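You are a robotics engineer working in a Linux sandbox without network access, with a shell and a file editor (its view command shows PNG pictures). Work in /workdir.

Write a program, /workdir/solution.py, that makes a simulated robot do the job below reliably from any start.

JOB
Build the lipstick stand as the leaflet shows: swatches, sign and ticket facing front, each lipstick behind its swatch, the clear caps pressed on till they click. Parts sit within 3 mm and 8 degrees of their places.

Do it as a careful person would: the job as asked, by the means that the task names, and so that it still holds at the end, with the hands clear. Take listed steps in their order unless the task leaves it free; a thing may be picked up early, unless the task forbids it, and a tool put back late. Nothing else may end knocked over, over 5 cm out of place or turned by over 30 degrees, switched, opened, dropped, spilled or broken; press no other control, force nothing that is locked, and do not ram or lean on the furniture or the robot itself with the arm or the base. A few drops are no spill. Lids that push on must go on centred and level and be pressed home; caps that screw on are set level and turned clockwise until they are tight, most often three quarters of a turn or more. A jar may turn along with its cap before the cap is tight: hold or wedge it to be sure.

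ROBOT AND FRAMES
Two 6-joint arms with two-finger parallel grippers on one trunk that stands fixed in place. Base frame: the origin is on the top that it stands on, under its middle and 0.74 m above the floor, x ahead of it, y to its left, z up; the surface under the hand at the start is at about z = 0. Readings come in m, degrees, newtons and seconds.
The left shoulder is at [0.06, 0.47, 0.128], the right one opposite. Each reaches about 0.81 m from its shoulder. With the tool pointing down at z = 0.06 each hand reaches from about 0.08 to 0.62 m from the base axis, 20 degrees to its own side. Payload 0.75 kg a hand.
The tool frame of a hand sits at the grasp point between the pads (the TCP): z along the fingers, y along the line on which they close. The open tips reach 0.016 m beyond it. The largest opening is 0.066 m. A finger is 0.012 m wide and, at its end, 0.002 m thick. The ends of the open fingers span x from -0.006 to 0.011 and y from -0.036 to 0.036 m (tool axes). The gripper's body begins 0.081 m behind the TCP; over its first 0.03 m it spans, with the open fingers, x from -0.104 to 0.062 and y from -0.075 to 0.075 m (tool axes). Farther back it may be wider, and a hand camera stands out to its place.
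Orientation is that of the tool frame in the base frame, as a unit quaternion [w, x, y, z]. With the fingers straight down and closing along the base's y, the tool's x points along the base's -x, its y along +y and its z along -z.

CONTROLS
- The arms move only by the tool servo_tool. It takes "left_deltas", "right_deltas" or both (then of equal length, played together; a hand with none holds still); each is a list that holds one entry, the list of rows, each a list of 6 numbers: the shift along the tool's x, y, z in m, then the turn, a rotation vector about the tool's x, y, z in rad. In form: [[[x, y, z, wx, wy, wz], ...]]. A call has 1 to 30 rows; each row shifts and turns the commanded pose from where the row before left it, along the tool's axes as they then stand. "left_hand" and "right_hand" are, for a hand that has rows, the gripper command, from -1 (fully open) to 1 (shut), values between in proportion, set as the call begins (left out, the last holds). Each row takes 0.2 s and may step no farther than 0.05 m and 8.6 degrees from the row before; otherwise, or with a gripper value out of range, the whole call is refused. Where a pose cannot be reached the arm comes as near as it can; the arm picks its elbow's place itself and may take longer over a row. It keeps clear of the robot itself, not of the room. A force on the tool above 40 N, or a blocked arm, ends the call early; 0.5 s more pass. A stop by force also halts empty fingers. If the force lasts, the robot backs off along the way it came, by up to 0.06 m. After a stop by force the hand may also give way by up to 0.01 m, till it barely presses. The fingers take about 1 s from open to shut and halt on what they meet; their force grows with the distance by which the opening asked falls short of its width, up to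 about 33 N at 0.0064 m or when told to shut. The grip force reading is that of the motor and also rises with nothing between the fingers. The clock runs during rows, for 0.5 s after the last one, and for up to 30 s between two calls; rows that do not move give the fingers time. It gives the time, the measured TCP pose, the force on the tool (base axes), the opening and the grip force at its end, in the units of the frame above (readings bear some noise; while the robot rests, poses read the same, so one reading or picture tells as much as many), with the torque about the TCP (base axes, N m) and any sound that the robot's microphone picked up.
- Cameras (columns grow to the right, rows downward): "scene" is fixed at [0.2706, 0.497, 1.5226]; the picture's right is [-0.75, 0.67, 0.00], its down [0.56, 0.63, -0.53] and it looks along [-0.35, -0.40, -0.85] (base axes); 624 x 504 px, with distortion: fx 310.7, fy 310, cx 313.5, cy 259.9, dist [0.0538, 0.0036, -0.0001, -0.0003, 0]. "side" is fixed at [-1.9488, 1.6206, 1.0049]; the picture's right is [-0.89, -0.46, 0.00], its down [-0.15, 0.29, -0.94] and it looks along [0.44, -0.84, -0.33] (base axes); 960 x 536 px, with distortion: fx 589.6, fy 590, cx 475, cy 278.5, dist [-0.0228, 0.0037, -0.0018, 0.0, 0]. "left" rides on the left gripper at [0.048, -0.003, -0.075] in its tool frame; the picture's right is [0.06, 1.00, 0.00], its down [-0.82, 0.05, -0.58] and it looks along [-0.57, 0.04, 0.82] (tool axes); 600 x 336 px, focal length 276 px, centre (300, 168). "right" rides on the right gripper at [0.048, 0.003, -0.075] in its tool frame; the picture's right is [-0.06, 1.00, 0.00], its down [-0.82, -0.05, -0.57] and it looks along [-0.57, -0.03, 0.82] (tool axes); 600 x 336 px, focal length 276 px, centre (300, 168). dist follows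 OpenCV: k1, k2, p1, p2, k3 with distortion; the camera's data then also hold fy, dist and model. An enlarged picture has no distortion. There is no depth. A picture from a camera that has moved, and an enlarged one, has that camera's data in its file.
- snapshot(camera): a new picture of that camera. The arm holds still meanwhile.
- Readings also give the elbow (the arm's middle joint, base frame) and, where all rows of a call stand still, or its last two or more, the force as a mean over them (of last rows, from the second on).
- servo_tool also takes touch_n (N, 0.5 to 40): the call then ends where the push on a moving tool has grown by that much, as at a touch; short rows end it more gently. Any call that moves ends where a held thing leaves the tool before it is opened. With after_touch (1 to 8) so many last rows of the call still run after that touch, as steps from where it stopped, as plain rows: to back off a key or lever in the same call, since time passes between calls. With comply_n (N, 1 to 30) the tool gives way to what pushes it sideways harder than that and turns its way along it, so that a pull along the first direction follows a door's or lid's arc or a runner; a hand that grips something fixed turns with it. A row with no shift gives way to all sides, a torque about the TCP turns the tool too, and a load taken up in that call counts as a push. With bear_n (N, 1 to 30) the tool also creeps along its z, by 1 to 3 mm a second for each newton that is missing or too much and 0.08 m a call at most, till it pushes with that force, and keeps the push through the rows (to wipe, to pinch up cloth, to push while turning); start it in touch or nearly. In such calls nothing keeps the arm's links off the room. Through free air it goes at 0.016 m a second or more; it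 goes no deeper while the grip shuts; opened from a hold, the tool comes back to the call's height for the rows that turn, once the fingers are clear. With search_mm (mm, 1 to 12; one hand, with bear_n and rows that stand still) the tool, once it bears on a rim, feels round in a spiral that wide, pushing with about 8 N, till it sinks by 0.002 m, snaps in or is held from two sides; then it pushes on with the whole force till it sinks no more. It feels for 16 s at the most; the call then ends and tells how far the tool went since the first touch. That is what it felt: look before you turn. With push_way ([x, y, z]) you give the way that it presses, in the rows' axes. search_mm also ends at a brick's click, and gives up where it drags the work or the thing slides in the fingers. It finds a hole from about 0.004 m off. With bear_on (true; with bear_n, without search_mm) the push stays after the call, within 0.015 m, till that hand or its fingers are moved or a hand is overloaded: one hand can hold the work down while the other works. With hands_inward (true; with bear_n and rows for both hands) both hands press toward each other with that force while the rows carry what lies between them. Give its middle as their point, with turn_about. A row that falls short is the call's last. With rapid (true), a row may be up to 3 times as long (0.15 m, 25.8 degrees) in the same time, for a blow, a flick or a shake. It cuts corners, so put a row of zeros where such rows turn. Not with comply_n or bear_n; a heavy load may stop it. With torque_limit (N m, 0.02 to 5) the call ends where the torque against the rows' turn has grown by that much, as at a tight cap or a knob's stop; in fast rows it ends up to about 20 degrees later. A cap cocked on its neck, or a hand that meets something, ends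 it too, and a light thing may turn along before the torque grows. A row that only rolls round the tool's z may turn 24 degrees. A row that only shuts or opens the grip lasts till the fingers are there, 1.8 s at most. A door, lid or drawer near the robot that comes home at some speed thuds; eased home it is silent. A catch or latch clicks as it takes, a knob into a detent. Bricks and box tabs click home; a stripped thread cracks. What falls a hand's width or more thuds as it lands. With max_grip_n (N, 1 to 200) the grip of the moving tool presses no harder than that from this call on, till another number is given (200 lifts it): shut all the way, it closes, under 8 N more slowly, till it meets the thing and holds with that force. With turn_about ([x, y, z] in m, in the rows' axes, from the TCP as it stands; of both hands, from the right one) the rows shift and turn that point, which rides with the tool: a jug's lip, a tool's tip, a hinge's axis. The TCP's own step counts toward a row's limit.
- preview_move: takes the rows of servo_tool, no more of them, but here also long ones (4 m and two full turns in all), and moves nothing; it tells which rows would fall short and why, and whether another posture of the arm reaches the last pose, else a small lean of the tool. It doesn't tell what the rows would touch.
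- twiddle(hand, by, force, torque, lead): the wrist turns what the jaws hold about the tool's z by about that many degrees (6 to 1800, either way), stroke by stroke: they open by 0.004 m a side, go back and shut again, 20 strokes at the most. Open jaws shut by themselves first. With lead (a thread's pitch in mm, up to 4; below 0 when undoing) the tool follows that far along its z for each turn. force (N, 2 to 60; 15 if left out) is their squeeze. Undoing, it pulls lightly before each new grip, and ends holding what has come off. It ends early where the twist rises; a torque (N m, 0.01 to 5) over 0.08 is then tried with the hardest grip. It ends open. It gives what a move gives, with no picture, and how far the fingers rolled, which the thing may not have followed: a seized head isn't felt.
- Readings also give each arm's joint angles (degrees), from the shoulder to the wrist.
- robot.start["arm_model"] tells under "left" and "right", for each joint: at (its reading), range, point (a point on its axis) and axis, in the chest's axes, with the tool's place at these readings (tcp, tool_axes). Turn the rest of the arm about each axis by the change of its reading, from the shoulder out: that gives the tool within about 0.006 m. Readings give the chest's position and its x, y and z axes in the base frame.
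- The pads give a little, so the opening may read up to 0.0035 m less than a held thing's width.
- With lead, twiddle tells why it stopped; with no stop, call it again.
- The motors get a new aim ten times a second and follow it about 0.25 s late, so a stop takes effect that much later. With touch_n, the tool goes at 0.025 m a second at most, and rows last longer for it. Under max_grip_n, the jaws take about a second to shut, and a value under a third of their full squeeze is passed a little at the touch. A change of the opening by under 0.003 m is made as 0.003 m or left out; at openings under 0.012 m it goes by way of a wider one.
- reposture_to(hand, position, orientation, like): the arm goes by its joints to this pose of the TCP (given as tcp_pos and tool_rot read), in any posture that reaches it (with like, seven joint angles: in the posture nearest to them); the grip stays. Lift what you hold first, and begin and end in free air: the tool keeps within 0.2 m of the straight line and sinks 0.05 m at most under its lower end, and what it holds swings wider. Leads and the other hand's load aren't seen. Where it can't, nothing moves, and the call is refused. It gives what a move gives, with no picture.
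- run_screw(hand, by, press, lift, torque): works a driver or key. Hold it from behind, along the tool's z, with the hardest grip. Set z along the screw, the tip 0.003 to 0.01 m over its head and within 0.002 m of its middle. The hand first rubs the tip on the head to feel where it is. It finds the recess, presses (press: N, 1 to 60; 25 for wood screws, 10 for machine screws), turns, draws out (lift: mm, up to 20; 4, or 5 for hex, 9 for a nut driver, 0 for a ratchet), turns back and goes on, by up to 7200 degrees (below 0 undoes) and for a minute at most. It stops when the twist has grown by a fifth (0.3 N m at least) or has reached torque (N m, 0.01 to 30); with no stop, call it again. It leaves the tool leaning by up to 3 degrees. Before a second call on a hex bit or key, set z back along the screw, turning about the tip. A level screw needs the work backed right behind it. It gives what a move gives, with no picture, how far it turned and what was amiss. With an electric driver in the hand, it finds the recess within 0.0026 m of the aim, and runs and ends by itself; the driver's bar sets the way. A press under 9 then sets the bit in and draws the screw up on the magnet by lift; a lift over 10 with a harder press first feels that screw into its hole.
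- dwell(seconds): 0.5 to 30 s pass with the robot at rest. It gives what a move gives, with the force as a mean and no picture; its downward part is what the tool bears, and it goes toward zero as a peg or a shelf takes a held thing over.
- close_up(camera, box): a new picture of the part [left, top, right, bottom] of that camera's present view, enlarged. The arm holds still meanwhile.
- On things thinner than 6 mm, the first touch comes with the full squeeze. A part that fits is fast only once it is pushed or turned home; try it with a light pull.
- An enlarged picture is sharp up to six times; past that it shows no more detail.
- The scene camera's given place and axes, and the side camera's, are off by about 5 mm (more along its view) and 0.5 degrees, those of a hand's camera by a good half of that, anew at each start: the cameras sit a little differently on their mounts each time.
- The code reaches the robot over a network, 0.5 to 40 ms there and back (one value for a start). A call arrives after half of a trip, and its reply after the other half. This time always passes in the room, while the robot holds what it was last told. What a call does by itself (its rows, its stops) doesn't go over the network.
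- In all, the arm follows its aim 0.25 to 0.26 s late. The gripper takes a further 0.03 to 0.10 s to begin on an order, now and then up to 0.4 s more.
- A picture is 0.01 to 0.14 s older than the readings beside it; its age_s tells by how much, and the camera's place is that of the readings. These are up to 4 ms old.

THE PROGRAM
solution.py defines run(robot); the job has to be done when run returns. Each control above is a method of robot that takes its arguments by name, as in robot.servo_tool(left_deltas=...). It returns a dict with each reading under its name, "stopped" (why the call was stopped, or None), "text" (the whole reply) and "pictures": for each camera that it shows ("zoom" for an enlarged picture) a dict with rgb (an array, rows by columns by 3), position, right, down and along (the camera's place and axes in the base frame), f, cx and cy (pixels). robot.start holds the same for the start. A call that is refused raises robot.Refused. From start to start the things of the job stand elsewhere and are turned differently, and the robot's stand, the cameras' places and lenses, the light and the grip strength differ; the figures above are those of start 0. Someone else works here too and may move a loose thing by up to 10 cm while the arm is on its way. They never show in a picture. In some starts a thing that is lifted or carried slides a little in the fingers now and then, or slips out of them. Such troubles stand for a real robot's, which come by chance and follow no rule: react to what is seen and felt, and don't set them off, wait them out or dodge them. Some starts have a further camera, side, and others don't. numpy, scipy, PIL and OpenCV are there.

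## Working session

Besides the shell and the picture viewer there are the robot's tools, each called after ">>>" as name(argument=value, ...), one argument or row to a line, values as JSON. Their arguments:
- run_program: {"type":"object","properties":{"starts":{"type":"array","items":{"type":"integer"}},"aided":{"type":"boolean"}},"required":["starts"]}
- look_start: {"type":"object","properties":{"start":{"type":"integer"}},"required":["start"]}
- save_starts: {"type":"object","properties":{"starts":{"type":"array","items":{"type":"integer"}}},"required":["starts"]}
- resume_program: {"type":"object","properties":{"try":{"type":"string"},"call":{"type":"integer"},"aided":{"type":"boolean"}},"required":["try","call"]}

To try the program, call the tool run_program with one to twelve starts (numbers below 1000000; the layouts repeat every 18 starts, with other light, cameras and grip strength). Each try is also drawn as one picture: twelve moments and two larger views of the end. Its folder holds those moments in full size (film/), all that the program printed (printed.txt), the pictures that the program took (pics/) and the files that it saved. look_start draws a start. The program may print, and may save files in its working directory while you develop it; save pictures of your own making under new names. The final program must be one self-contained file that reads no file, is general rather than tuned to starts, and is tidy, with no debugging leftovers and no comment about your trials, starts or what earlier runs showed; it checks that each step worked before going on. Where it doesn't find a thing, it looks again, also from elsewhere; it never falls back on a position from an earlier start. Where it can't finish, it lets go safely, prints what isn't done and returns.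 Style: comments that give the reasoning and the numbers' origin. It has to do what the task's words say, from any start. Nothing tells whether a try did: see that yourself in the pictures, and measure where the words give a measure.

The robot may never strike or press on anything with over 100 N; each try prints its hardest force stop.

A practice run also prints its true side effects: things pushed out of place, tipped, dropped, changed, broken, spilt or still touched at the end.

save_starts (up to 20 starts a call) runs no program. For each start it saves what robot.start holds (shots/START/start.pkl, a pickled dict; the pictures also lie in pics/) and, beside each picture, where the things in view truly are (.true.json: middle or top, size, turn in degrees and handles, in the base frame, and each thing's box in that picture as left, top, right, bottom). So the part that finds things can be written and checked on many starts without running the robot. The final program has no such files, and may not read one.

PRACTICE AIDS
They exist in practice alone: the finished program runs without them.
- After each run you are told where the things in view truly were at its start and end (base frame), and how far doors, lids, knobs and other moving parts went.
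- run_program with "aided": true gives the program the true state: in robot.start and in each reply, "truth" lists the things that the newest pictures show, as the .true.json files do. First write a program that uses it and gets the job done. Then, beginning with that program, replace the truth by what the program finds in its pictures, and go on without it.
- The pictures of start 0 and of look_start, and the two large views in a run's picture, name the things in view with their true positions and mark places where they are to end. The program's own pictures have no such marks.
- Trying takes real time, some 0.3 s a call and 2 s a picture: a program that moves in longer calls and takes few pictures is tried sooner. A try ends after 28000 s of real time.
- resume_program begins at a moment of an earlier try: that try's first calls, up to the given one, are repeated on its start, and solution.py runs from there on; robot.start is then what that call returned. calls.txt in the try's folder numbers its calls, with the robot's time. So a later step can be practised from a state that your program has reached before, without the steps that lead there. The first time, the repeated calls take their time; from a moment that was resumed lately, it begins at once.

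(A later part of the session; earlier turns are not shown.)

```bash
cd /workdir && ls -la . src old runs
```

```text
.:
total 64
drwxr-xr-x  9 agent agent 4096 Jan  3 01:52 .
drwxr-xr-x 22 root  root  4096 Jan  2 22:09 ..
-rw-r--r--  1 agent agent  977 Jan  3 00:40 dev.py
-rw-r--r--  1 agent agent 1565 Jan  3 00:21 explore.py
-rw-r--r--  1 agent agent 1384 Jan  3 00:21 kin.py
-rw-r--r--  1 agent agent 1056 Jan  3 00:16 mont.py
drwxr-xr-x  3 agent agent 4096 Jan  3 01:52 old
drwxr-xr-x  2 agent agent 4096 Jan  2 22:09 pics
drwxr-xr-x 11 agent agent 4096 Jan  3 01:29 runs
drwxr-xr-x 20 agent agent 4096 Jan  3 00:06 shots
-rw-r--r--  1 agent agent 3921 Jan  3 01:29 solution.py
drwxr-xr-x  2 agent agent 4096 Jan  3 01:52 src
drwxr-xr-x  3 agent agent 4096 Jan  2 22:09 start0
drwxr-xr-x  2 agent agent 4096 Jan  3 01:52 tmp
-rw-r--r--  1 agent agent  847 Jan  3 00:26 tools.py

old:
total 72
drwxr-xr-x 3 agent agent 4096 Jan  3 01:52 .
drwxr-xr-x 9 agent agent 4096 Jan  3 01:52 ..
-rw-r--r-- 1 agent agent 1775 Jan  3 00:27 an1.py
-rw-r--r-- 1 agent agent 1201 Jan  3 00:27 an2.py
-rw-r--r-- 1 agent agent 2586 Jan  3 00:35 an3.py
-rw-r--r-- 1 agent agent 1875 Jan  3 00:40 an4.py
-rw-r--r-- 1 agent agent 1121 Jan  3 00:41 an5.py
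-rw-r--r-- 1 agent agent 8206 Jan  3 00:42 an6.py
-rw-r--r-- 1 agent agent 2117 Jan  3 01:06 an7.py
-rw-r--r-- 1 agent agent  565 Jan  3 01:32 an8.py
-rw-r--r-- 1 agent agent 2468 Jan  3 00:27 efit.py
drwxr-xr-x 2 agent agent 4096 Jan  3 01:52 src1
-rw-r--r-- 1 agent agent 1034 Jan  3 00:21 t1.py
-rw-r--r-- 1 agent agent 2373 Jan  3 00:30 t2.py
-rw-r--r-- 1 agent agent  972 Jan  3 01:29 t3.py
-rw-r--r-- 1 agent agent  338 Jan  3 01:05 v1.py

runs:
total 44
drwxr-xr-x 11 agent agent 4096 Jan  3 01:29 .
drwxr-xr-x  9 agent agent 4096 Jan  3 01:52 ..
drwxr-xr-x  3 agent agent 4096 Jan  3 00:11 002_start1
drwxr-xr-x  4 agent agent 4096 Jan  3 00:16 003_start0
drwxr-xr-x  4 agent agent 4096 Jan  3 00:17 004_start0
drwxr-xr-x  4 agent agent 4096 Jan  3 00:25 005_start0
drwxr-xr-x  4 agent agent 4096 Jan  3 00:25 005_start1
drwxr-xr-x  4 agent agent 4096 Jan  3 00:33 006_start0
drwxr-xr-x  4 agent agent 4096 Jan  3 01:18 007_start2
drwxr-xr-x  4 agent agent 4096 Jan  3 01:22 008_start2
drwxr-xr-x  4 agent agent 4096 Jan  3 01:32 009_start2

src:
total 44
drwxr-xr-x 2 agent agent  4096 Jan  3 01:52 .
drwxr-xr-x 9 agent agent  4096 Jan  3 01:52 ..
-rw-r--r-- 1 agent agent  6004 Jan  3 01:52 a_base.py
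-rw-r--r-- 1 agent agent 12145 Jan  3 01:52 b_shapes.py
-rw-r--r-- 1 agent agent 13876 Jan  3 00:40 c_filter.py
```

```bash
cd /workdir && cat src/a_base.py
```

```text
"""Builds the lipstick stand of the leaflet, step by step.

The arms are soft and their readings are degrees off, while the parts fit with under a millimetre
of play. So the program keeps one Kalman filter over the errors of both arms and the poses of all
parts, and feeds it by fitting the parts' edges to the pictures of the two hand cameras. Every
grip, and every insertion, is aimed from a picture taken just before it and checked after it.

Units are metres, radians inside formulas and degrees for joints and the named angles. Sizes of
the parts and of the gripper were measured on enlarged pictures of them.
"""
import functools
import itertools

import cv2
import numpy as np
from scipy.optimize import linear_sum_assignment
from scipy.sparse.csgraph import dijkstra
from scipy.spatial.transform import Rotation

# ----------------------------------------------------------------------------------------------
# Poses and the arm's kinematics
# ----------------------------------------------------------------------------------------------
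MM = 0.001
HANDS = ("left", "right")
UP = np.array([0.0, 0.0, 1.0])
DOWN = np.diag([-1.0, 1.0, -1.0])  # the tool pointing down, its camera toward the robot
norm = np.linalg.norm
inv = np.linalg.inv


def turn(axis, degrees):
    """Rotation matrix about x, y or z (0, 1, 2); for an array of angles, a stack of them."""
    a = np.radians(degrees)
    R = np.zeros(np.shape(a) + (3, 3))
    i, j = (axis + 1) % 3, (axis + 2) % 3
    R[..., axis, axis] = 1
    R[..., i, i] = R[..., j, j] = np.cos(a)
    R[..., j, i] = np.sin(a)
    R[..., i, j] = -np.sin(a)
    return R


def pose(p=(0, 0, 0), R=np.eye(3)):
    """A pose as a 4 x 4 matrix; for stacks of positions or rotations, a stack of them."""
    M = np.zeros(np.broadcast_shapes(np.shape(p)[:-1], R.shape[:-2]) + (4, 4))
    M[..., :3, :3], M[..., :3, 3], M[..., 3, 3] = R, p, 1
    return M


def nudge(step):
    """The pose of a step given as shift and rotation vector."""
    return pose(step[:3], Rotation.from_rotvec(step[3:]).as_matrix())


def step_of(M):
    return np.r_[M[:3, 3], Rotation.from_matrix(M[:3, :3]).as_rotvec()]


def place(M, points):
    """Points of a pose's frame in the outer frame; a stack of poses gives a stack of point sets."""
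    shift = M[:3, 3] if M.ndim == 2 else M[..., None, :3, 3]
    return np.asarray(points) @ np.swapaxes(M[..., :3, :3], -1, -2) + shift


def raised(M, height):
    return pose(np.multiply.outer(height, UP)) @ M


def unit(v):
    v = np.asarray(v, float)
    return v / np.maximum(norm(v, axis=-1, keepdims=True), 1e-12)


def heading(M):
    return np.degrees(np.arctan2(M[1, 0], M[0, 0]))


def lean(M):
    """Degrees between a pose's z axis and the vertical."""
    return np.degrees(np.arccos(np.clip(M[2, 2], -1, 1)))


def twists(M):
    """The motions (velocity at the base origin, spin) of six small steps along a pose's axes."""
    R = M[:3, :3]
    return np.block([[R, np.cross(M[:3, 3], R.T).T], [np.zeros((3, 3)), R]])


def rigid(position, axes):
    """A pose from rounded axes, given as rows."""
    return pose(position, Rotation.from_matrix(np.transpose(axes)).as_matrix())


# Link lengths as arm_model gives them. Joints here are waist, shoulder, elbow, forearm roll,
# wrist bend and wrist roll, counted alike for both arms; base is the pose of the shoulder.
SHOULDER = {"left": pose((0.06, 0.47, 0.128)), "right": pose((0.06, -0.47, 0.128))}
UPPER_ARM, ELBOW_OFFSET, FOREARM, HAND = 0.3, 0.06, 0.3, 0.1997
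JOINT_AXES = (2, 1, 1, 2, 1, 2)


def links(base, q):
    """Rotations and points of the six joints, and the TCP; q may be a stack of postures."""
    q = np.asarray(q, float)
    turns = [base[:3, :3]] + [turn(axis, q[..., i]) for i, axis in enumerate(JOINT_AXES)]
    Rs = list(itertools.accumulate(turns, np.matmul))[1:]
    shoulder = np.broadcast_to(base[:3, 3], q.shape[:-1] + (3,))
    elbow = shoulder + Rs[1] @ [ELBOW_OFFSET, 0, UPPER_ARM]
    wrist = elbow + Rs[2][..., 2] * FOREARM
    return Rs, [shoulder, shoulder, elbow, wrist, wrist, wrist], wrist + Rs[5][..., 2] * HAND


def forward(base, q):
    Rs, _, tcp = links(base, q)
    return pose(tcp, Rs[5])


def inverse(base, M):
    """Joint angles, elbow up, for a tool pose or a stack of them. Out of reach the arm is straight."""
    M = inv(base) @ M
    w = M[..., :3, 3] - M[..., :3, 2] * HAND
    upper, offset = np.hypot(UPPER_ARM, ELBOW_OFFSET), np.arctan2(ELBOW_OFFSET, UPPER_ARM)
    bend = np.arccos(np.clip(((w * w).sum(-1) - upper ** 2 - FOREARM ** 2) / (2 * upper * FOREARM), -1, 1))
    rise = (np.arctan2(np.hypot(w[..., 0], w[..., 1]), w[..., 2]) - offset
            - np.arctan2(FOREARM * np.sin(bend), upper + FOREARM * np.cos(bend)))
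    arm = np.degrees([np.arctan2(w[..., 1], w[..., 0]), rise, bend + offset])
    W = np.swapaxes(turn(2, arm[0]) @ turn(1, arm[1] + arm[2]), -1, -2) @ M[..., :3, :3]
    wrist = np.degrees([np.arctan2(W[..., 1, 2], W[..., 0, 2]), np.arccos(np.clip(W[..., 2, 2], -1, 1)),
                        np.arctan2(W[..., 2, 1], -W[..., 2, 0])])
    return np.stack([*arm, *wrist], -1)


def joint_twists(base, q):
    """The tool's motion for one degree of each joint, in the form of twists()."""
    Rs, points, _ = links(base, q)
    axes = np.array([R[:, a] for R, a in zip(Rs, JOINT_AXES)])
    return np.radians(np.hstack([np.cross(points, axes), axes]).T)


def point_motion(W, points):
    """How points move with the twists that are the columns of W: points by 3 by columns."""
    return W[:3] + np.swapaxes(np.cross(W[3:].T, np.asarray(points)[:, None]), 1, 2)


def joint_room(q):
    """Degrees that a posture has to spare. The bounds lie inside the joints' ranges and keep off the
    stretched elbow (11) and wrist (0); rolled far, the hand's large bracket nears the forearm."""
    room = np.minimum(q - [-120, -70, 22, -130, 15, -168], [120, 66, 165, 130, 120, 168] - q).min(-1)
    return np.minimum(room, np.interp(np.abs(q[..., 5]), (80, 130), (120, 95)) - q[..., 4])
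```

```bash
cd /workdir && cat src/b_shapes.py
```

```text
# ----------------------------------------------------------------------------------------------
# Shapes: solids for clearance and hiding, edges for finding and fitting
# ----------------------------------------------------------------------------------------------
# How an edge shows: as any change, as a dark outline, as a dark opening, as a faint fold.
ANY, DARK, HOLE, CREASE = range(4)
# The columns of an edge sample. A cylinder's flank is kept as a point on its axis and a radius.
POINT, TANGENT, FACE1, FACE2, KIND, NUMBER, RADIUS = slice(0, 3), slice(3, 6), slice(6, 9), slice(9, 12), 12, 13, 14


class Shape:
    """A rigid thing in its own frame. Sizes are passed in millimetres and kept in metres."""

    def __init__(self, clear=False):
        self.boxes, self.cylinders, self.clear = [], [], clear
        self.edges = np.zeros((0, 15))

    def add_edge(self, points, tangent, face1, face2, kind, radius=0):
        vectors = [np.broadcast_to(unit(v), points.shape) for v in (tangent, face1, face2)]
        number = self.edges[-1, NUMBER] + 1 if len(self.edges) else 0
        rows = np.hstack([points * MM, *vectors, np.tile([kind, number, radius * MM], (len(points), 1))])
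        self.edges = np.vstack([self.edges, rows])

    def line(self, a, b, face1, face2, kind=ANY, trim=1.5, radius=0):
        a, b = np.array(a, float), np.array(b, float)
        length = norm(b - a)
        trim = min(trim, 0.35 * length)
        along = np.linspace(trim, length - trim, int(np.clip(length / 2, 2, 50)))
        self.add_edge(a + along[:, None] * unit(b - a), b - a, face1, face2, kind, radius)

    def ring(self, centre, radius, face=UP, kind=ANY):
        """A circle round a vertical axis: a rim of a cylinder, or (HOLE) of an opening."""
        a = np.linspace(0, 2 * np.pi, 32, endpoint=False)
        for out in np.split(np.c_[np.cos(a), np.sin(a), 0 * a], 4):
            self.add_edge(centre + radius * out, np.cross(UP, out), face, -out if kind == HOLE else out, kind)

    def slot(self, x, y, z, width, length):
        corners = np.array([(-1, -1, 0), (1, -1, 0), (1, 1, 0), (-1, 1, 0)]) * [width / 2, length / 2, 0] + [x, y, z]
        for a, b in zip(corners, np.roll(corners, -1, 0)):
            self.line(a, b, UP, np.cross(UP, b - a), HOLE)

    def prism(self, outline, axis, low, high, kind=ANY, trim=1.5):
        """The edges of an anticlockwise outline that is drawn out along an axis."""
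        along = np.eye(3)[axis]
        corners = np.array(outline, float) @ np.eye(3)[[(axis + 1) % 3, (axis + 2) % 3]]
        sides = np.roll(corners, -1, 0) - corners
        normals = np.cross(sides, along)
        for k, corner in enumerate(corners):
            for level, face in ((low, -along), (high, along)):
                start = corner + level * along
                self.line(start, start + sides[k], face, normals[k], kind, trim)
            if trim < 2 and sides[k] @ normals[k - 1] < 0:  # a wide trim marks rounded corners
                self.line(corner + low * along, corner + high * along, normals[k - 1], normals[k], kind)

    def box(self, xs, ys, zs):
        self.boxes.append(np.array([xs, ys, zs], float).T * MM)
        return self

    def block(self, width, depth, low, high, kind=ANY, trim=1.5):
        x, y = width / 2, depth / 2
        self.prism([(-x, -y), (x, -y), (x, y), (-x, y)], 2, low, high, kind, trim)
        return self.box((-x, x), (-y, y), (low, high))

    def cylinder(self, radius, low, high):
        self.cylinders.append((radius * MM, low * MM, high * MM))
        return self

    def flanks(self, radius, low, high):
        for side in (-1, 1):
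            self.line((0, 0, low), (0, 0, high), 0 * UP, 0 * UP, radius=side * radius)

    def seen_from(self, eye, edges):
        """For an eye in the shape's frame, or a column of eyes: where those edge samples lie, which
        of them face it, and which are mere folds between two faces that it both sees."""
        sight = eye - edges[:, POINT]
        radius, across = edges[:, RADIUS], np.maximum(norm(sight[..., :2], axis=-1), 1e-6)
        out, share = sight * [1, 1, 0] / across[..., None], np.clip(radius / across, -1, 1)[..., None]
        points = edges[:, POINT] + radius[:, None] * (share * out + np.sqrt(1 - share ** 2) * np.cross(UP, out))
        front1, front2 = ((unit(sight) * edges[:, face]).sum(-1) > 0.03 for face in (FACE1, FACE2))
        hole = edges[:, KIND] == HOLE
        facing = np.where(radius != 0, across > 2 * np.abs(radius), front1 | (front2 & ~hole))
        return points, facing, front1 & front2 & ~hole

    def distance(self, points):
        """Signed distance of points from the solids."""
        gaps = [np.maximum(low - points, points - high) for low, high in self.boxes]
        for radius, low, high in self.cylinders:
            z = points[..., 2]
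            gaps.append(np.stack([norm(points[..., :2], axis=-1) - radius, low - z, z - high], -1))
        return np.min([norm(np.maximum(g, 0), axis=-1) + np.minimum(g.max(-1), 0) for g in gaps], 0)

    def hides(self, eye, points, grow):
        """Which points lie behind the solids, grown by that much, as seen from the eye."""
        ray = points - eye + 1e-12
        hidden = np.zeros(ray.shape[:-1], bool)
        for low, high in self.boxes:
            t0, t1 = (low - grow - eye) / ray, (high + grow - eye) / ray
            hidden |= np.maximum(np.minimum(t0, t1).max(-1), 0) < np.minimum(np.maximum(t0, t1).min(-1), 1)
        for radius, low, high in self.cylinders:
            a, b, c = ((u * v)[..., :2].sum(-1) for u, v in ((ray, ray), (ray, eye), (eye, eye)))
            half = np.sqrt(np.maximum(b * b - a * (c - (radius + grow) ** 2), 0))
            t0, t1 = (low - grow - eye[..., 2]) / ray[..., 2], (high + grow - eye[..., 2]) / ray[..., 2]
            enter = np.maximum((-b - half) / a, np.minimum(t0, t1))
            leave = np.minimum((-b + half) / a, np.maximum(t0, t1))
            hidden |= np.maximum(enter, 0) < np.minimum(leave, 1)
        return hidden

    def pieces(self):
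        """The corner points of each solid."""
        around = turn(2, np.arange(0, 360, 30))[:, :, 0]
        return ([np.array(list(itertools.product(*box.T))) for box in self.boxes]
                + [np.vstack([r * around + low * UP, r * around + high * UP]) for r, low, high in self.cylinders])

    def corners(self):
        return np.vstack(self.pieces())

    def bounds(self):
        return self.corners.min(0), self.corners.max(0)

    def skin(self):
        """Points on the shape, close enough together to stand for it in a test of clearance."""
        straight = self.edges[(self.edges[:, KIND] != HOLE) & (self.edges[:, RADIUS] == 0), POINT]
        return np.vstack([self.corners, straight[::len(straight) // 70 + 1]])


# A part's frame has x to the right, y to the back and z up as the stand is seen from the front.
PLINTH_TOP, PANEL_X, PANEL_Y, TICKET_Y, CUP_X, CUP_Y = 22, 85, 25, -66, 75, -58.5
LOW_STEP, HIGH_STEP, NOTCH = (0, -34, 16), (0, 8, 56), (0, 41.5, 90)  # on a panel, from its shoulder
HOLE_PITCH, HOLE_FLOOR, COLLAR = 45, 4, 32  # in a bar, and the height of a lipstick's case
RACK_TOP = 18


def plinth_shape():
    s = Shape().block(220, 170, 2, PLINTH_TOP, DARK, trim=6)
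    for side in (-1, 1):
        s.slot(side * PANEL_X, PANEL_Y, PLINTH_TOP, 6.9, 81)
        s.ring((side * CUP_X, CUP_Y, PLINTH_TOP), 18.8, kind=HOLE)
    s.slot(0, TICKET_Y, PLINTH_TOP, 71.5, 4.4)
    return s


def panel_shape():
    """The origin is on the shoulder, over the middle of the tenon."""
    s = Shape()
    s.prism([(-55, 0), (-40, 0), (-40, -14), (40, -14), (40, 0), (55, 0), (55, 110), (43.7, 110), (43.7, 90),
             (39.3, 90), (39.3, 110), (29, 110), (29, 56), (16, 56), (16, 70.5), (0, 70.5), (0, 56), (-13, 56),
             (-13, 16), (-26, 16), (-26, 30.5), (-42, 30.5), (-42, 16), (-55, 16)], 0, -3, 3)
    for ys, zs in (((-40, 40), (-14, 16)), ((-55, 55), (0, 16)), ((-42, -26), (0, 30.5)), ((-13, 55), (0, 56)),
                   ((0, 16), (0, 70.5)), ((29, 55), (0, 110))):
        s.box((-3, 3), ys, zs)
    return s


def bar_shape():
    s = Shape().block(200, 38, 0, 16, trim=4)
    for k in (-1, 0, 1):  # both edges of each hole's chamfer show
        s.ring((k * HOLE_PITCH, 0, 16), 12, kind=HOLE)
        s.ring((k * HOLE_PITCH, 0, 15), 11, kind=HOLE)
    for side in (-1, 1):
        s.slot(side * PANEL_X, 0, 15.6, 7.7, 17.8)
    return s


def lipstick_shape():
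    s = Shape().cylinder(10, 0, COLLAR).cylinder(8, COLLAR, 48).cylinder(6, 48, 68)
    for radius, low, high in ((10, 0, COLLAR), (8, COLLAR + 2, 48), (6, 50, 59)):
        s.flanks(radius, low, high)
    s.ring((0, 0, 0), 10, -UP)
    s.ring((0, 0, COLLAR), 10)
    s.ring((0, 0, 48), 8)
    return s


def cap_shape():
    s = Shape(clear=True).cylinder(10.5, 0, 43)
    for radius, top in ((10.5, 43), (8.5, 41)):  # the bore shows more strongly than the outside
        s.flanks(radius, 0, top)
        s.ring((0, 0, 0), radius, -UP)
        s.ring((0, 0, top), radius)
    return s


def cup_shape():
    s = Shape().cylinder(17.8, 0, 42)
    s.flanks(17.8, 0, 42)
    s.ring((0, 0, 0), 17.8, -UP)
    s.ring((0, 0, 42), 17.8)
    s.ring((0, 0, 41.5), 15, kind=HOLE)
    return s


PLINTH, PANEL, BAR = plinth_shape(), panel_shape(), bar_shape()
LIPSTICK, CAP, CUP = lipstick_shape(), cap_shape(), cup_shape()
SIGN, TICKET = Shape().block(200, 3, 0, 85, trim=6), Shape().block(70, 3, 0, 40)

# The edges of a finger that its own camera sees against the room: the near outer edge, the tip of
# the inner face and that face's far edge, each with its outward side. y counts from the inner face.
FINGER_EDGES = (((8.3, 1.9, 15.6), (14, 13.9, -12.4), (1, 0, 1)),
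                ((8.3, 0, 15.6), (-1.5, 0, 15.7), (0, -1, 0)),
                ((-1.5, 0, 15.7), (-19.5, 5, -33.9), (0, -1, 0)))
# Convex pieces of a finger (blade, knuckle, root), as sections: z, x from, x to, y from, y to.
FINGER_PIECES = (((16.2, -2, 8.5, 0, 1.8), (-35, -18.5, 21, 4, 16.5)),
                 ((-27, 12, 22, 3, 15), (-36, 12, 27.5, 3, 18), (-46, 8, 27, 3, 18)),
                 ((-35, -18.5, 21, 4, 16.5), (-60, -22, 22, 4, 19)))
# Sections that enclose the whole finger, and balls (x, y, z, radius) that enclose the rest of the
# hand: rail, camera, the large bracket opposite it, motor and wrist.
FINGER_HULL = np.array([(-81, -22, 22, 0, 22), (-60, -22, 27, 4, 19), (-35, -20, 27.5, 4, 18),
                        (-12, -12, 16, 2, 13), (16, -2, 8.5, 0, 2)])
HAND_BALLS = MM * np.array([(x, y, -98, 18) for x in (-9, 9) for y in range(-60, 61, 20)]
                           + [(49, 0, -84, 17), (34, 0, -96, 14), (-84, -12, -126, 27), (-84, 12, -126, 27),
                              (-48, 0, -135, 24), (0, 0, -130, 33), (0, 0, -165, 35), (0, 0, -200, 42)])


def finger_shape(width):
    s = Shape()
    for side in (-1, 1):
        mirror, half = np.array([1, side, 1]), np.array([0, width / MM / 2, 0])
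        for a, b, out in FINGER_EDGES:
            a, b, out = (a + half) * mirror, (b + half) * mirror, out * mirror
            for start, end in ((a, (a + b) / 2), ((a + b) / 2, b)):
                s.line(start, end, out, out, DARK, trim=1)
    return s


def finger_pieces(width):
    """The corner points of each convex piece of both fingers, in the tool frame."""
    return [np.array([(x * MM, side * (y * MM + width / 2), z * MM)
                      for z, x0, x1, y0, y1 in piece for x in (x0, x1) for y in (y0, y1)])
            for side in (-1, 1) for piece in FINGER_PIECES]


def finger_points(width):
    """Points over the surface of both fingers, in the tool frame."""
    levels = (16, 11, 5, -2, -10, -19, -29, -40, -52, -66)
    sections = zip(levels, *(np.interp(levels, FINGER_HULL[:, 0], column) for column in FINGER_HULL.T[1:]))
    one = MM * np.array([(x, y, z) for z, x0, x1, y0, y1 in sections
                         for x in np.linspace(x0, x1, 4) for y in (y0, y1)]) + [0, width / 2, 0]
    return np.vstack([one, one * [1, -1, 1]])
```

```bash
cd /workdir && cat src/c_filter.py; cat dev.py; cat tools.py; cat mont.py
```

```text
# ----------------------------------------------------------------------------------------------
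# The filter: what is known of the arms' errors and the parts' poses
# ----------------------------------------------------------------------------------------------
def spread(shift_mm, turn_degrees):
    """Standard deviations of a pose, as six numbers."""
    return np.r_[np.ones(3) * shift_mm * MM, np.radians(np.ones(3) * turn_degrees)]


class Filter:
    """One covariance over blocks of unknowns; each block keeps its own estimate and takes steps."""

    def __init__(self):
        self.P = np.zeros((0, 0))
        self.blocks = []

    def add(self, block, sigma):
        n, k = len(self.P), len(sigma)
        block.index = slice(n, n + k)
        self.P = np.pad(self.P, (0, k))
        self.blocks.append(block)
        self.forget(block.index, sigma)

    def forget(self, index, sigma):
        self.P[index, :] = self.P[:, index] = 0
        self.loosen(index, sigma)

    def loosen(self, index, sigma):
        self.P[index, index] += np.diag(np.square(sigma))

    def columns(self, index, values):
        W = np.zeros((6, len(self.P)))
        W[:, index] = values
        return W

    def step(self, dx):
        for block in self.blocks:
            block.step(dx[block.index])

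    def whiten(self, W):
        """For a motion W dx: L and K with motion = L z and dx = K z, z being standard normal."""
        values, vectors = np.linalg.eigh(W @ self.P @ W.T)
        root = np.sqrt(np.maximum(values, 1e-14))
        return vectors * root, self.P @ W.T @ vectors / root

    def narrow(self, K, information):
        self.P -= K @ (np.eye(6) - inv(np.eye(6) + information)) @ K.T
        self.P = (self.P + self.P.T) / 2


class Frame:
    """A pose that rides on a parent: a part on the table, on the stand or in a hand, or a camera."""

    def __init__(self, filter_, local, sigma, parent=None):
        self.filter, self.local, self.parent = filter_, local, parent
        filter_.add(self, sigma)

    def step(self, dx):
        self.local = self.local @ nudge(dx)

    def pose(self):
        return self.local if self.parent is None else self.parent.pose() @ self.local

    def motion(self):
        """How the frame moves with each unknown of the filter."""
        W = self.filter.columns(self.index, twists(self.pose()))
        return W if self.parent is None else W + self.parent.motion()

    def put(self, local, sigma, parent=None):
        """Starts the estimate afresh."""
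        self.local, self.parent = local, parent
        self.filter.forget(self.index, sigma)

    def hand_to(self, parent):
        """Lets the frame ride on another parent, keeping what is known of its place."""
        world, W = self.pose(), self.motion()
        if parent is not None:
            W = W - parent.motion()
        F = np.eye(len(self.filter.P))
        F[self.index] = np.linalg.solve(twists(world), W)
        self.filter.P = F @ self.filter.P @ F.T
        self.local, self.parent = (world if parent is None else inv(parent.pose()) @ world), parent


class Part(Frame):
    def __init__(self, filter_, name, shape, local, sigma, parent=None):
        super().__init__(filter_, local, sigma, parent)
        self.name, self.shape = name, shape


class Tool:
    """The true pose of a hand: its reading, plus errors of the joints that the motors don't see."""
    ZERO = np.array([1.5, 1.5, 1.5, 2.0, 2.0, 5.0])
    SLOP = np.array([0.15, 0.15, 0.15, 0.2, 0.2, 0.2])

    def __init__(self, filter_, hand, read, width):
        self.filter, self.hand, self.read, self.width = filter_, hand, read, width
        self.errors = np.zeros(12)
        filter_.add(self, np.r_[self.ZERO, self.SLOP])
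        self.slop = slice(self.index.stop - 6, self.index.stop)

    def step(self, dx):
        self.errors += dx

    def basis(self, q):
        return np.hstack([np.eye(6), np.eye(6)])

    def true_joints(self, read):
        q = inverse(self.hand, read)
        return q + self.basis(q) @ self.errors

    def pose(self):
        return forward(self.hand, self.true_joints(self.read))

    def motion(self):
        q = self.true_joints(self.read)
        return self.filter.columns(self.index, joint_twists(self.hand, q) @ self.basis(q))

    def update(self, read):
        travel = np.abs(inverse(self.hand, read) - inverse(self.hand, self.read))
        keep = np.exp(-travel / 6)
        P = self.filter.P
        P[self.slop] *= keep[:, None]
        P[:, self.slop] *= keep
        self.filter.loosen(self.slop, self.SLOP * np.sqrt(1 - keep ** 2))
        self.errors[-6:] *= keep
        self.read = read


# ----------------------------------------------------------------------------------------------
# Fitting edges to a picture
# ----------------------------------------------------------------------------------------------
def camera_pose(data):
    axes = np.array([data["right"], data["down"], data["along"]]).T
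    return pose(data["position"], Rotation.from_matrix(axes).as_matrix())


class Picture:
    """A picture of a hand camera, with what hides things in it."""

    def __init__(self, data, camera, others):
        self.rgb = data["rgb"].astype(np.float32)
        self.f, self.centre = data["f"], np.array([data["cx"], data["cy"]])
        self.size = np.array(self.rgb.shape[1::-1])
        self.camera, self.others = camera, others
        self.mask_fingers()

    def mask_fingers(self):
        self.fingers = np.zeros(self.rgb.shape[:2], np.uint8)
        for piece in finger_pieces(self.camera.parent.width):
            hull = cv2.convexHull(self.project(piece, self.camera.local).astype(np.int32))
            cv2.fillConvexPoly(self.fingers, hull, 1)
        self.fingers = cv2.dilate(self.fingers, np.ones((7, 7), np.uint8))

    def project(self, points, camera=None):
        C = self.camera.pose() if camera is None else camera
        Y = (points - C[:3, 3]) @ C[:3, :3]
        return self.f * Y[..., :2] / np.maximum(Y[..., 2:], 0.01) + self.centre

    def rays(self, pixels):
        ahead = np.c_[(np.asarray(pixels, float) - self.centre) / self.f, np.ones(len(pixels))]
        return ahead @ self.camera.pose()[:3, :3].T

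    def on_level(self, pixels, z):
        """Where the pixels' rays meet a level plane."""
        eye, rays = self.camera.pose()[:3, 3], self.rays(pixels)
        return eye + rays * ((z - eye[2]) / np.minimum(rays[:, 2], -1e-3))[:, None]

    def lookup(self, image, pixels, outside=0):
        p = (pixels - 0.5).astype(np.float32)
        return cv2.remap(image, p[..., 0], p[..., 1], cv2.INTER_LINEAR, borderValue=(outside,) * 3)

    def in_view(self, points, part=None):
        """Which points are inside the picture, clear of the fingers and not behind anything."""
        eye = self.camera.pose()[:3, 3]
        clear = self.lookup(self.fingers, self.project(points)[None], 1)[0] == 0
        for other in self.others:
            back = inv(other.pose())
            clear &= ~other.shape.hides(place(back, eye), place(back, points), -0.3 * MM if other is part else other.blur)
        return clear

    def edge_strength(self, pixels, normals, kinds, reach):
        """Across each edge sample: offsets, the contrast there, and how much it counts as that edge."""
        offsets = np.arange(-reach - 1, reach + 1.1, 0.5)
        line = pixels[:, None] + offsets[:, None] * normals[:, None]
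        along = (normals[:, ::-1] * [1, -1])[:, None]
        colour = np.mean([self.lookup(self.rgb, line + k * along) for k in (-2, -1, 0, 1, 2)], 0)
        change = colour[:, 4:] - colour[:, :-4]
        grey = change.mean(-1)
        contrast = np.sqrt(grey ** 2 + 2 * ((change - grey[..., None]) ** 2).mean(-1))
        contrast = np.where((kinds == DARK)[:, None], grey, np.where((kinds == HOLE)[:, None], -grey, contrast))
        # Noise and shading grow with the brightness, so contrast counts relative to it.
        relative = np.maximum(contrast, 0) / (0.05 * np.minimum(colour[:, 4:], colour[:, :-4]).mean(-1) + 2)
        peak = np.zeros_like(contrast, bool)
        peak[:, 1:-1] = (contrast[:, 1:-1] >= contrast[:, :-2]) & (contrast[:, 1:-1] > contrast[:, 2:])
        inside = ((line > 3) & (line < self.size - 3)).all(-1)[:, 2:-2]
        return offsets[2:-2], contrast, peak * inside * relative ** 2 / (relative ** 2 + 2), line[:, 2:-2]


class EdgeFit:
    """Fits one frame's edges to one picture, within what the filter holds possible."""

    def __init__(self, picture, frame, shape, own_fingers=False):
        self.picture, self.frame, self.filter, self.own_fingers = picture, frame, frame.filter, own_fingers
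        M = frame.pose()
        samples = shape.edges if own_fingers else shape.seen_from(place(inv(M), picture.camera.pose()[:3, 3]))
        self.total = len(samples)
        self.samples = samples if own_fingers else samples[picture.in_view(place(M, samples[:, :3]), frame)]
        self.L, self.K = self.filter.whiten(frame.motion() - picture.camera.motion())
        self.z = np.zeros(6)
        self.support, self.count = 0.0, len(self.samples)

    def linearise(self):
        """Pixels and outward normals of the samples, and their shift in pixels per unit of z."""
        picture, s, M = self.picture, self.samples, self.frame.pose()
        C = picture.camera.pose()
        X = place(M, s[:, :3])
        pixels = picture.project(X, C)
        tangent = unit(picture.project(X + 1e-4 * s[:, 3:6] @ M[:3, :3].T, C) - pixels)
        normals = tangent[:, ::-1] * [1, -1]
        Y = (X - C[:3, 3]) @ C[:3, :3]
        self.scale = picture.f / Y[:, 2]
        grad = (self.scale[:, None] * np.c_[normals, -(normals * Y[:, :2]).sum(1) / Y[:, 2]]) @ C[:3, :3].T
        out = np.where(s[:, 12:13] == HOLE, s[:, 9:12], s[:, 6:9] + s[:, 9:12]) @ M[:3, :3].T
        sign = np.where((grad * out).sum(1) < 0, -1.0, 1.0)[:, None]
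        return pixels, normals * sign, np.hstack([grad, np.cross(X, grad)]) * sign @ self.L

    def profiles(self, reach):
        pixels, normals, J = self.linearise()
        offsets, contrast, merit, line = self.picture.edge_strength(pixels, normals, self.samples[:, 12], reach)
        if not self.own_fingers:
            merit = merit * (self.picture.lookup(self.picture.fingers, line) == 0)
        return J, offsets, contrast, merit.astype(np.float32)

    def move_to(self, z):
        self.filter.step(self.K @ (z - self.z))
        self.z = z

    def search(self, widest):
        """Finds the pose at which most outline samples meet an edge, by ever closer random draws."""
        doubt = norm(self.linearise()[2], axis=1).max() * widest
        reach = int(np.clip(3 * doubt, 3, 45))
        J, offsets, _, merit = self.profiles(reach)
        keep = np.flatnonzero(self.samples[:, 12] != CREASE)
        keep = keep[::len(keep) // 150 + 1]
        J, merit, rng = J[keep], merit[keep], np.random.default_rng(0)
        draws, blur = self.z + widest * rng.standard_normal((1500, 6)), max(0.45 * min(doubt, 10), 0.7)
        while True:
            bell = np.exp(-0.5 * (np.arange(-int(6 * blur), int(6 * blur) + 1) / (2 * blur)) ** 2)
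            padded = np.pad(merit, ((0, 0), (len(bell) // 2,) * 2))
            near = np.max([b * padded[:, k:k + len(offsets)] for k, b in enumerate(bell)], 0)
            near[:, [0, -1]] = 0
            at = np.clip(np.rint(2 * ((draws - self.z) @ J.T + reach)).astype(int), 0, len(offsets) - 1)
            score = near[np.arange(len(J)), at].mean(1) - 0.002 * (draws ** 2).sum(1) / widest ** 2
            best = draws[np.argsort(-score)[:40]]
            if blur <= 0.7:
                return self.move_to(best[0])
            blur = max(0.75 * blur, 0.7)
            jitter = np.linalg.cholesky(inv(2 * np.eye(6) / widest ** 2 + J.T @ J / len(J) / blur ** 2 * 3))
            draws = np.vstack([best, np.repeat(best, 25, 0) + rng.standard_normal((1000, 6)) @ jitter.T])

    def refine(self, reach):
        """Least squares on the nearest edges; returns the information that they give on z."""
        J, offsets, contrast, merit = self.profiles(reach + 1)
        k = np.clip((merit * np.exp(-0.5 * (offsets / reach * 1.5) ** 2)).argmax(1), 1, len(offsets) - 2)
        i = np.arange(len(k))
        a, b, c = contrast[i, k - 1], contrast[i, k], contrast[i, k + 1]
        found = offsets[k] + 0.25 * np.clip((a - c) / np.minimum(a - 2 * b + c, -1e-6), -2, 2)
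        merit, crease = merit[i, k], self.samples[:, 12] == CREASE
        # The samples of one edge share an error (bevels, blur) of about 0.15 mm and 0.2 px.
        numbers = self.samples[:, 13].astype(int)
        shared = (0.2 + 0.15 * MM * self.scale) * np.where(crease, 2, 1)
        variance = 0.3 ** 2 + np.bincount(numbers)[numbers] * shared ** 2
        width, z = shared + 0.15 * reach, self.z
        for _ in range(8):
            miss = found - J @ (z - self.z)
            weight = merit * (merit > 0.15) / variance / (1 + (miss / (1.5 * width)) ** 2) ** 2
            information = J.T @ (J * weight[:, None])
            z = z + np.linalg.solve(information + np.eye(6), J.T @ (weight * miss) - z)
        self.move_to(z)
        self.miss, self.merit = miss, merit
        self.agrees = (np.abs(miss) < 2 * width) & (merit > 0.2)
        self.support = self.agrees[~crease].mean() if (~crease).any() else 0.0
        return information

    def run(self, least=0.5, widest=1.0):
        """True, with the filter updated, if that share of the outline lies on edges."""
        if (self.samples[:, 12] != CREASE).sum() < 12:
            return False
        self.search(widest)
        for reach in (4, 2, 2):
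            information = self.refine(reach)
        if self.support < least or norm(self.z) > 6 * widest:
            self.move_to(np.zeros(6))
            return False
        self.filter.narrow(self.K, information)
        return True


import sys,pickle,glob,json,time
exec(''.join(open(f).read() for f in sorted(glob.glob('/workdir/src/[abc]_*.py'))))
from tools import truth,q2R
from mont import mont
np.set_printoptions(suppress=True,linewidth=200,precision=2)
Part.blur=MM
def readpose(r,h): return pose(r[h+'_tcp_pos'],q2R(r[h+'_tool_rot']))
def draw(pic,fits,gam=1):
    im=(255*(pic.rgb/255)**gam).astype('u1')[:,:,::-1].copy()
    c,_=cv2.findContours(pic.fingers,cv2.RETR_LIST,cv2.CHAIN_APPROX_NONE);cv2.drawContours(im,c,-1,(255,128,0),1)
    for f in fits:
        if not len(f.samples): continue
        u=pic.project(place(f.frame.pose(),f.samples[:,:3]))
        ag=getattr(f,'agrees',np.zeros(len(u),bool))
        for p,a,k in zip(u,ag,f.samples[:,12]): cv2.circle(im,(int(p[0]),int(p[1])),0 if k==CREASE else 1,(0,255,0) if a else (0,0,255),-1)
    return im
def truepart(F,t,shape,sig,dz=0):
    return Part(F,t['name'],shape,pose([*t['centre'][:2],t['foot_top_z'][0]+dz],turn(2,t['yaw'])),sig)
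import json,glob,pickle,numpy as np
def truth(s):
    th={}
    for f in sorted(glob.glob(f'/workdir/shots/{s}/pics/*.true.json')):
        for t in json.load(open(f))['things']:
            th[(t['name'],tuple(t['centre']))]=t
    return list(th.values())
from kin import *
import cv2
def campose(p): 
    R=np.array([p['right'],p['down'],p['along']]).T; u,_,v=np.linalg.svd(R); return T(u@v,p['position'])
def proj(p,C,X):
    Y=(np.asarray(X)-C[:3,3])@C[:3,:3]; return np.c_[p['f']*Y[:,0]/Y[:,2]+p['cx'],p['f']*Y[:,1]/Y[:,2]+p['cy']]
def boxedges(t):
    s=np.array(t['size'])/2; R=Rz(t['yaw']); c=np.array(t['centre']); E=[]
    for a in range(3):
        b,d=[k for k in range(3) if k!=a]
        for i in(-1,1):
            for j in(-1,1):
                v=np.zeros((2,3));v[:,a]=[-1,1];v[:,b]=i;v[:,d]=j;E.append((v*s)@R.T+c)
    return E
import cv2, numpy as np, sys
def mont(files,out,cols=2,rot=False,scale=1.0,label=True):
    ims=[]
    for f in files:
        im=cv2.imread(f) if isinstance(f,str) else f
        if rot: im=im[::-1,::-1].copy()
        if scale!=1: im=cv2.resize(im,None,fx=scale,fy=scale,interpolation=cv2.INTER_CUBIC if scale>1 else cv2.INTER_AREA)
        if label and isinstance(f,str): cv2.putText(im,f.split('/')[-1][:-4],(3,14),0,0.5,(0,255,255),1)
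        ims.append(im)
    h=max(i.shape[0] for i in ims);w=max(i.shape[1] for i in ims)
    rows=(len(ims)+cols-1)//cols
    M=np.zeros((rows*h,cols*w,3),np.uint8)
    for k,i in enumerate(ims): M[k//cols*h:k//cols*h+i.shape[0],k%cols*w:k%cols*w+i.shape[1]]=i
    cv2.imwrite(out,M)
if __name__=='__main__':
    import argparse
    a=argparse.ArgumentParser(); a.add_argument('files',nargs='+'); a.add_argument('-c',type=int,default=2); a.add_argument('-r',action='store_true'); a.add_argument('-s',type=float,default=1); a.add_argument('-o',default='tmp/m.png')
    a=a.parse_args(); mont(a.files,a.o,a.c,a.r,a.s)
```

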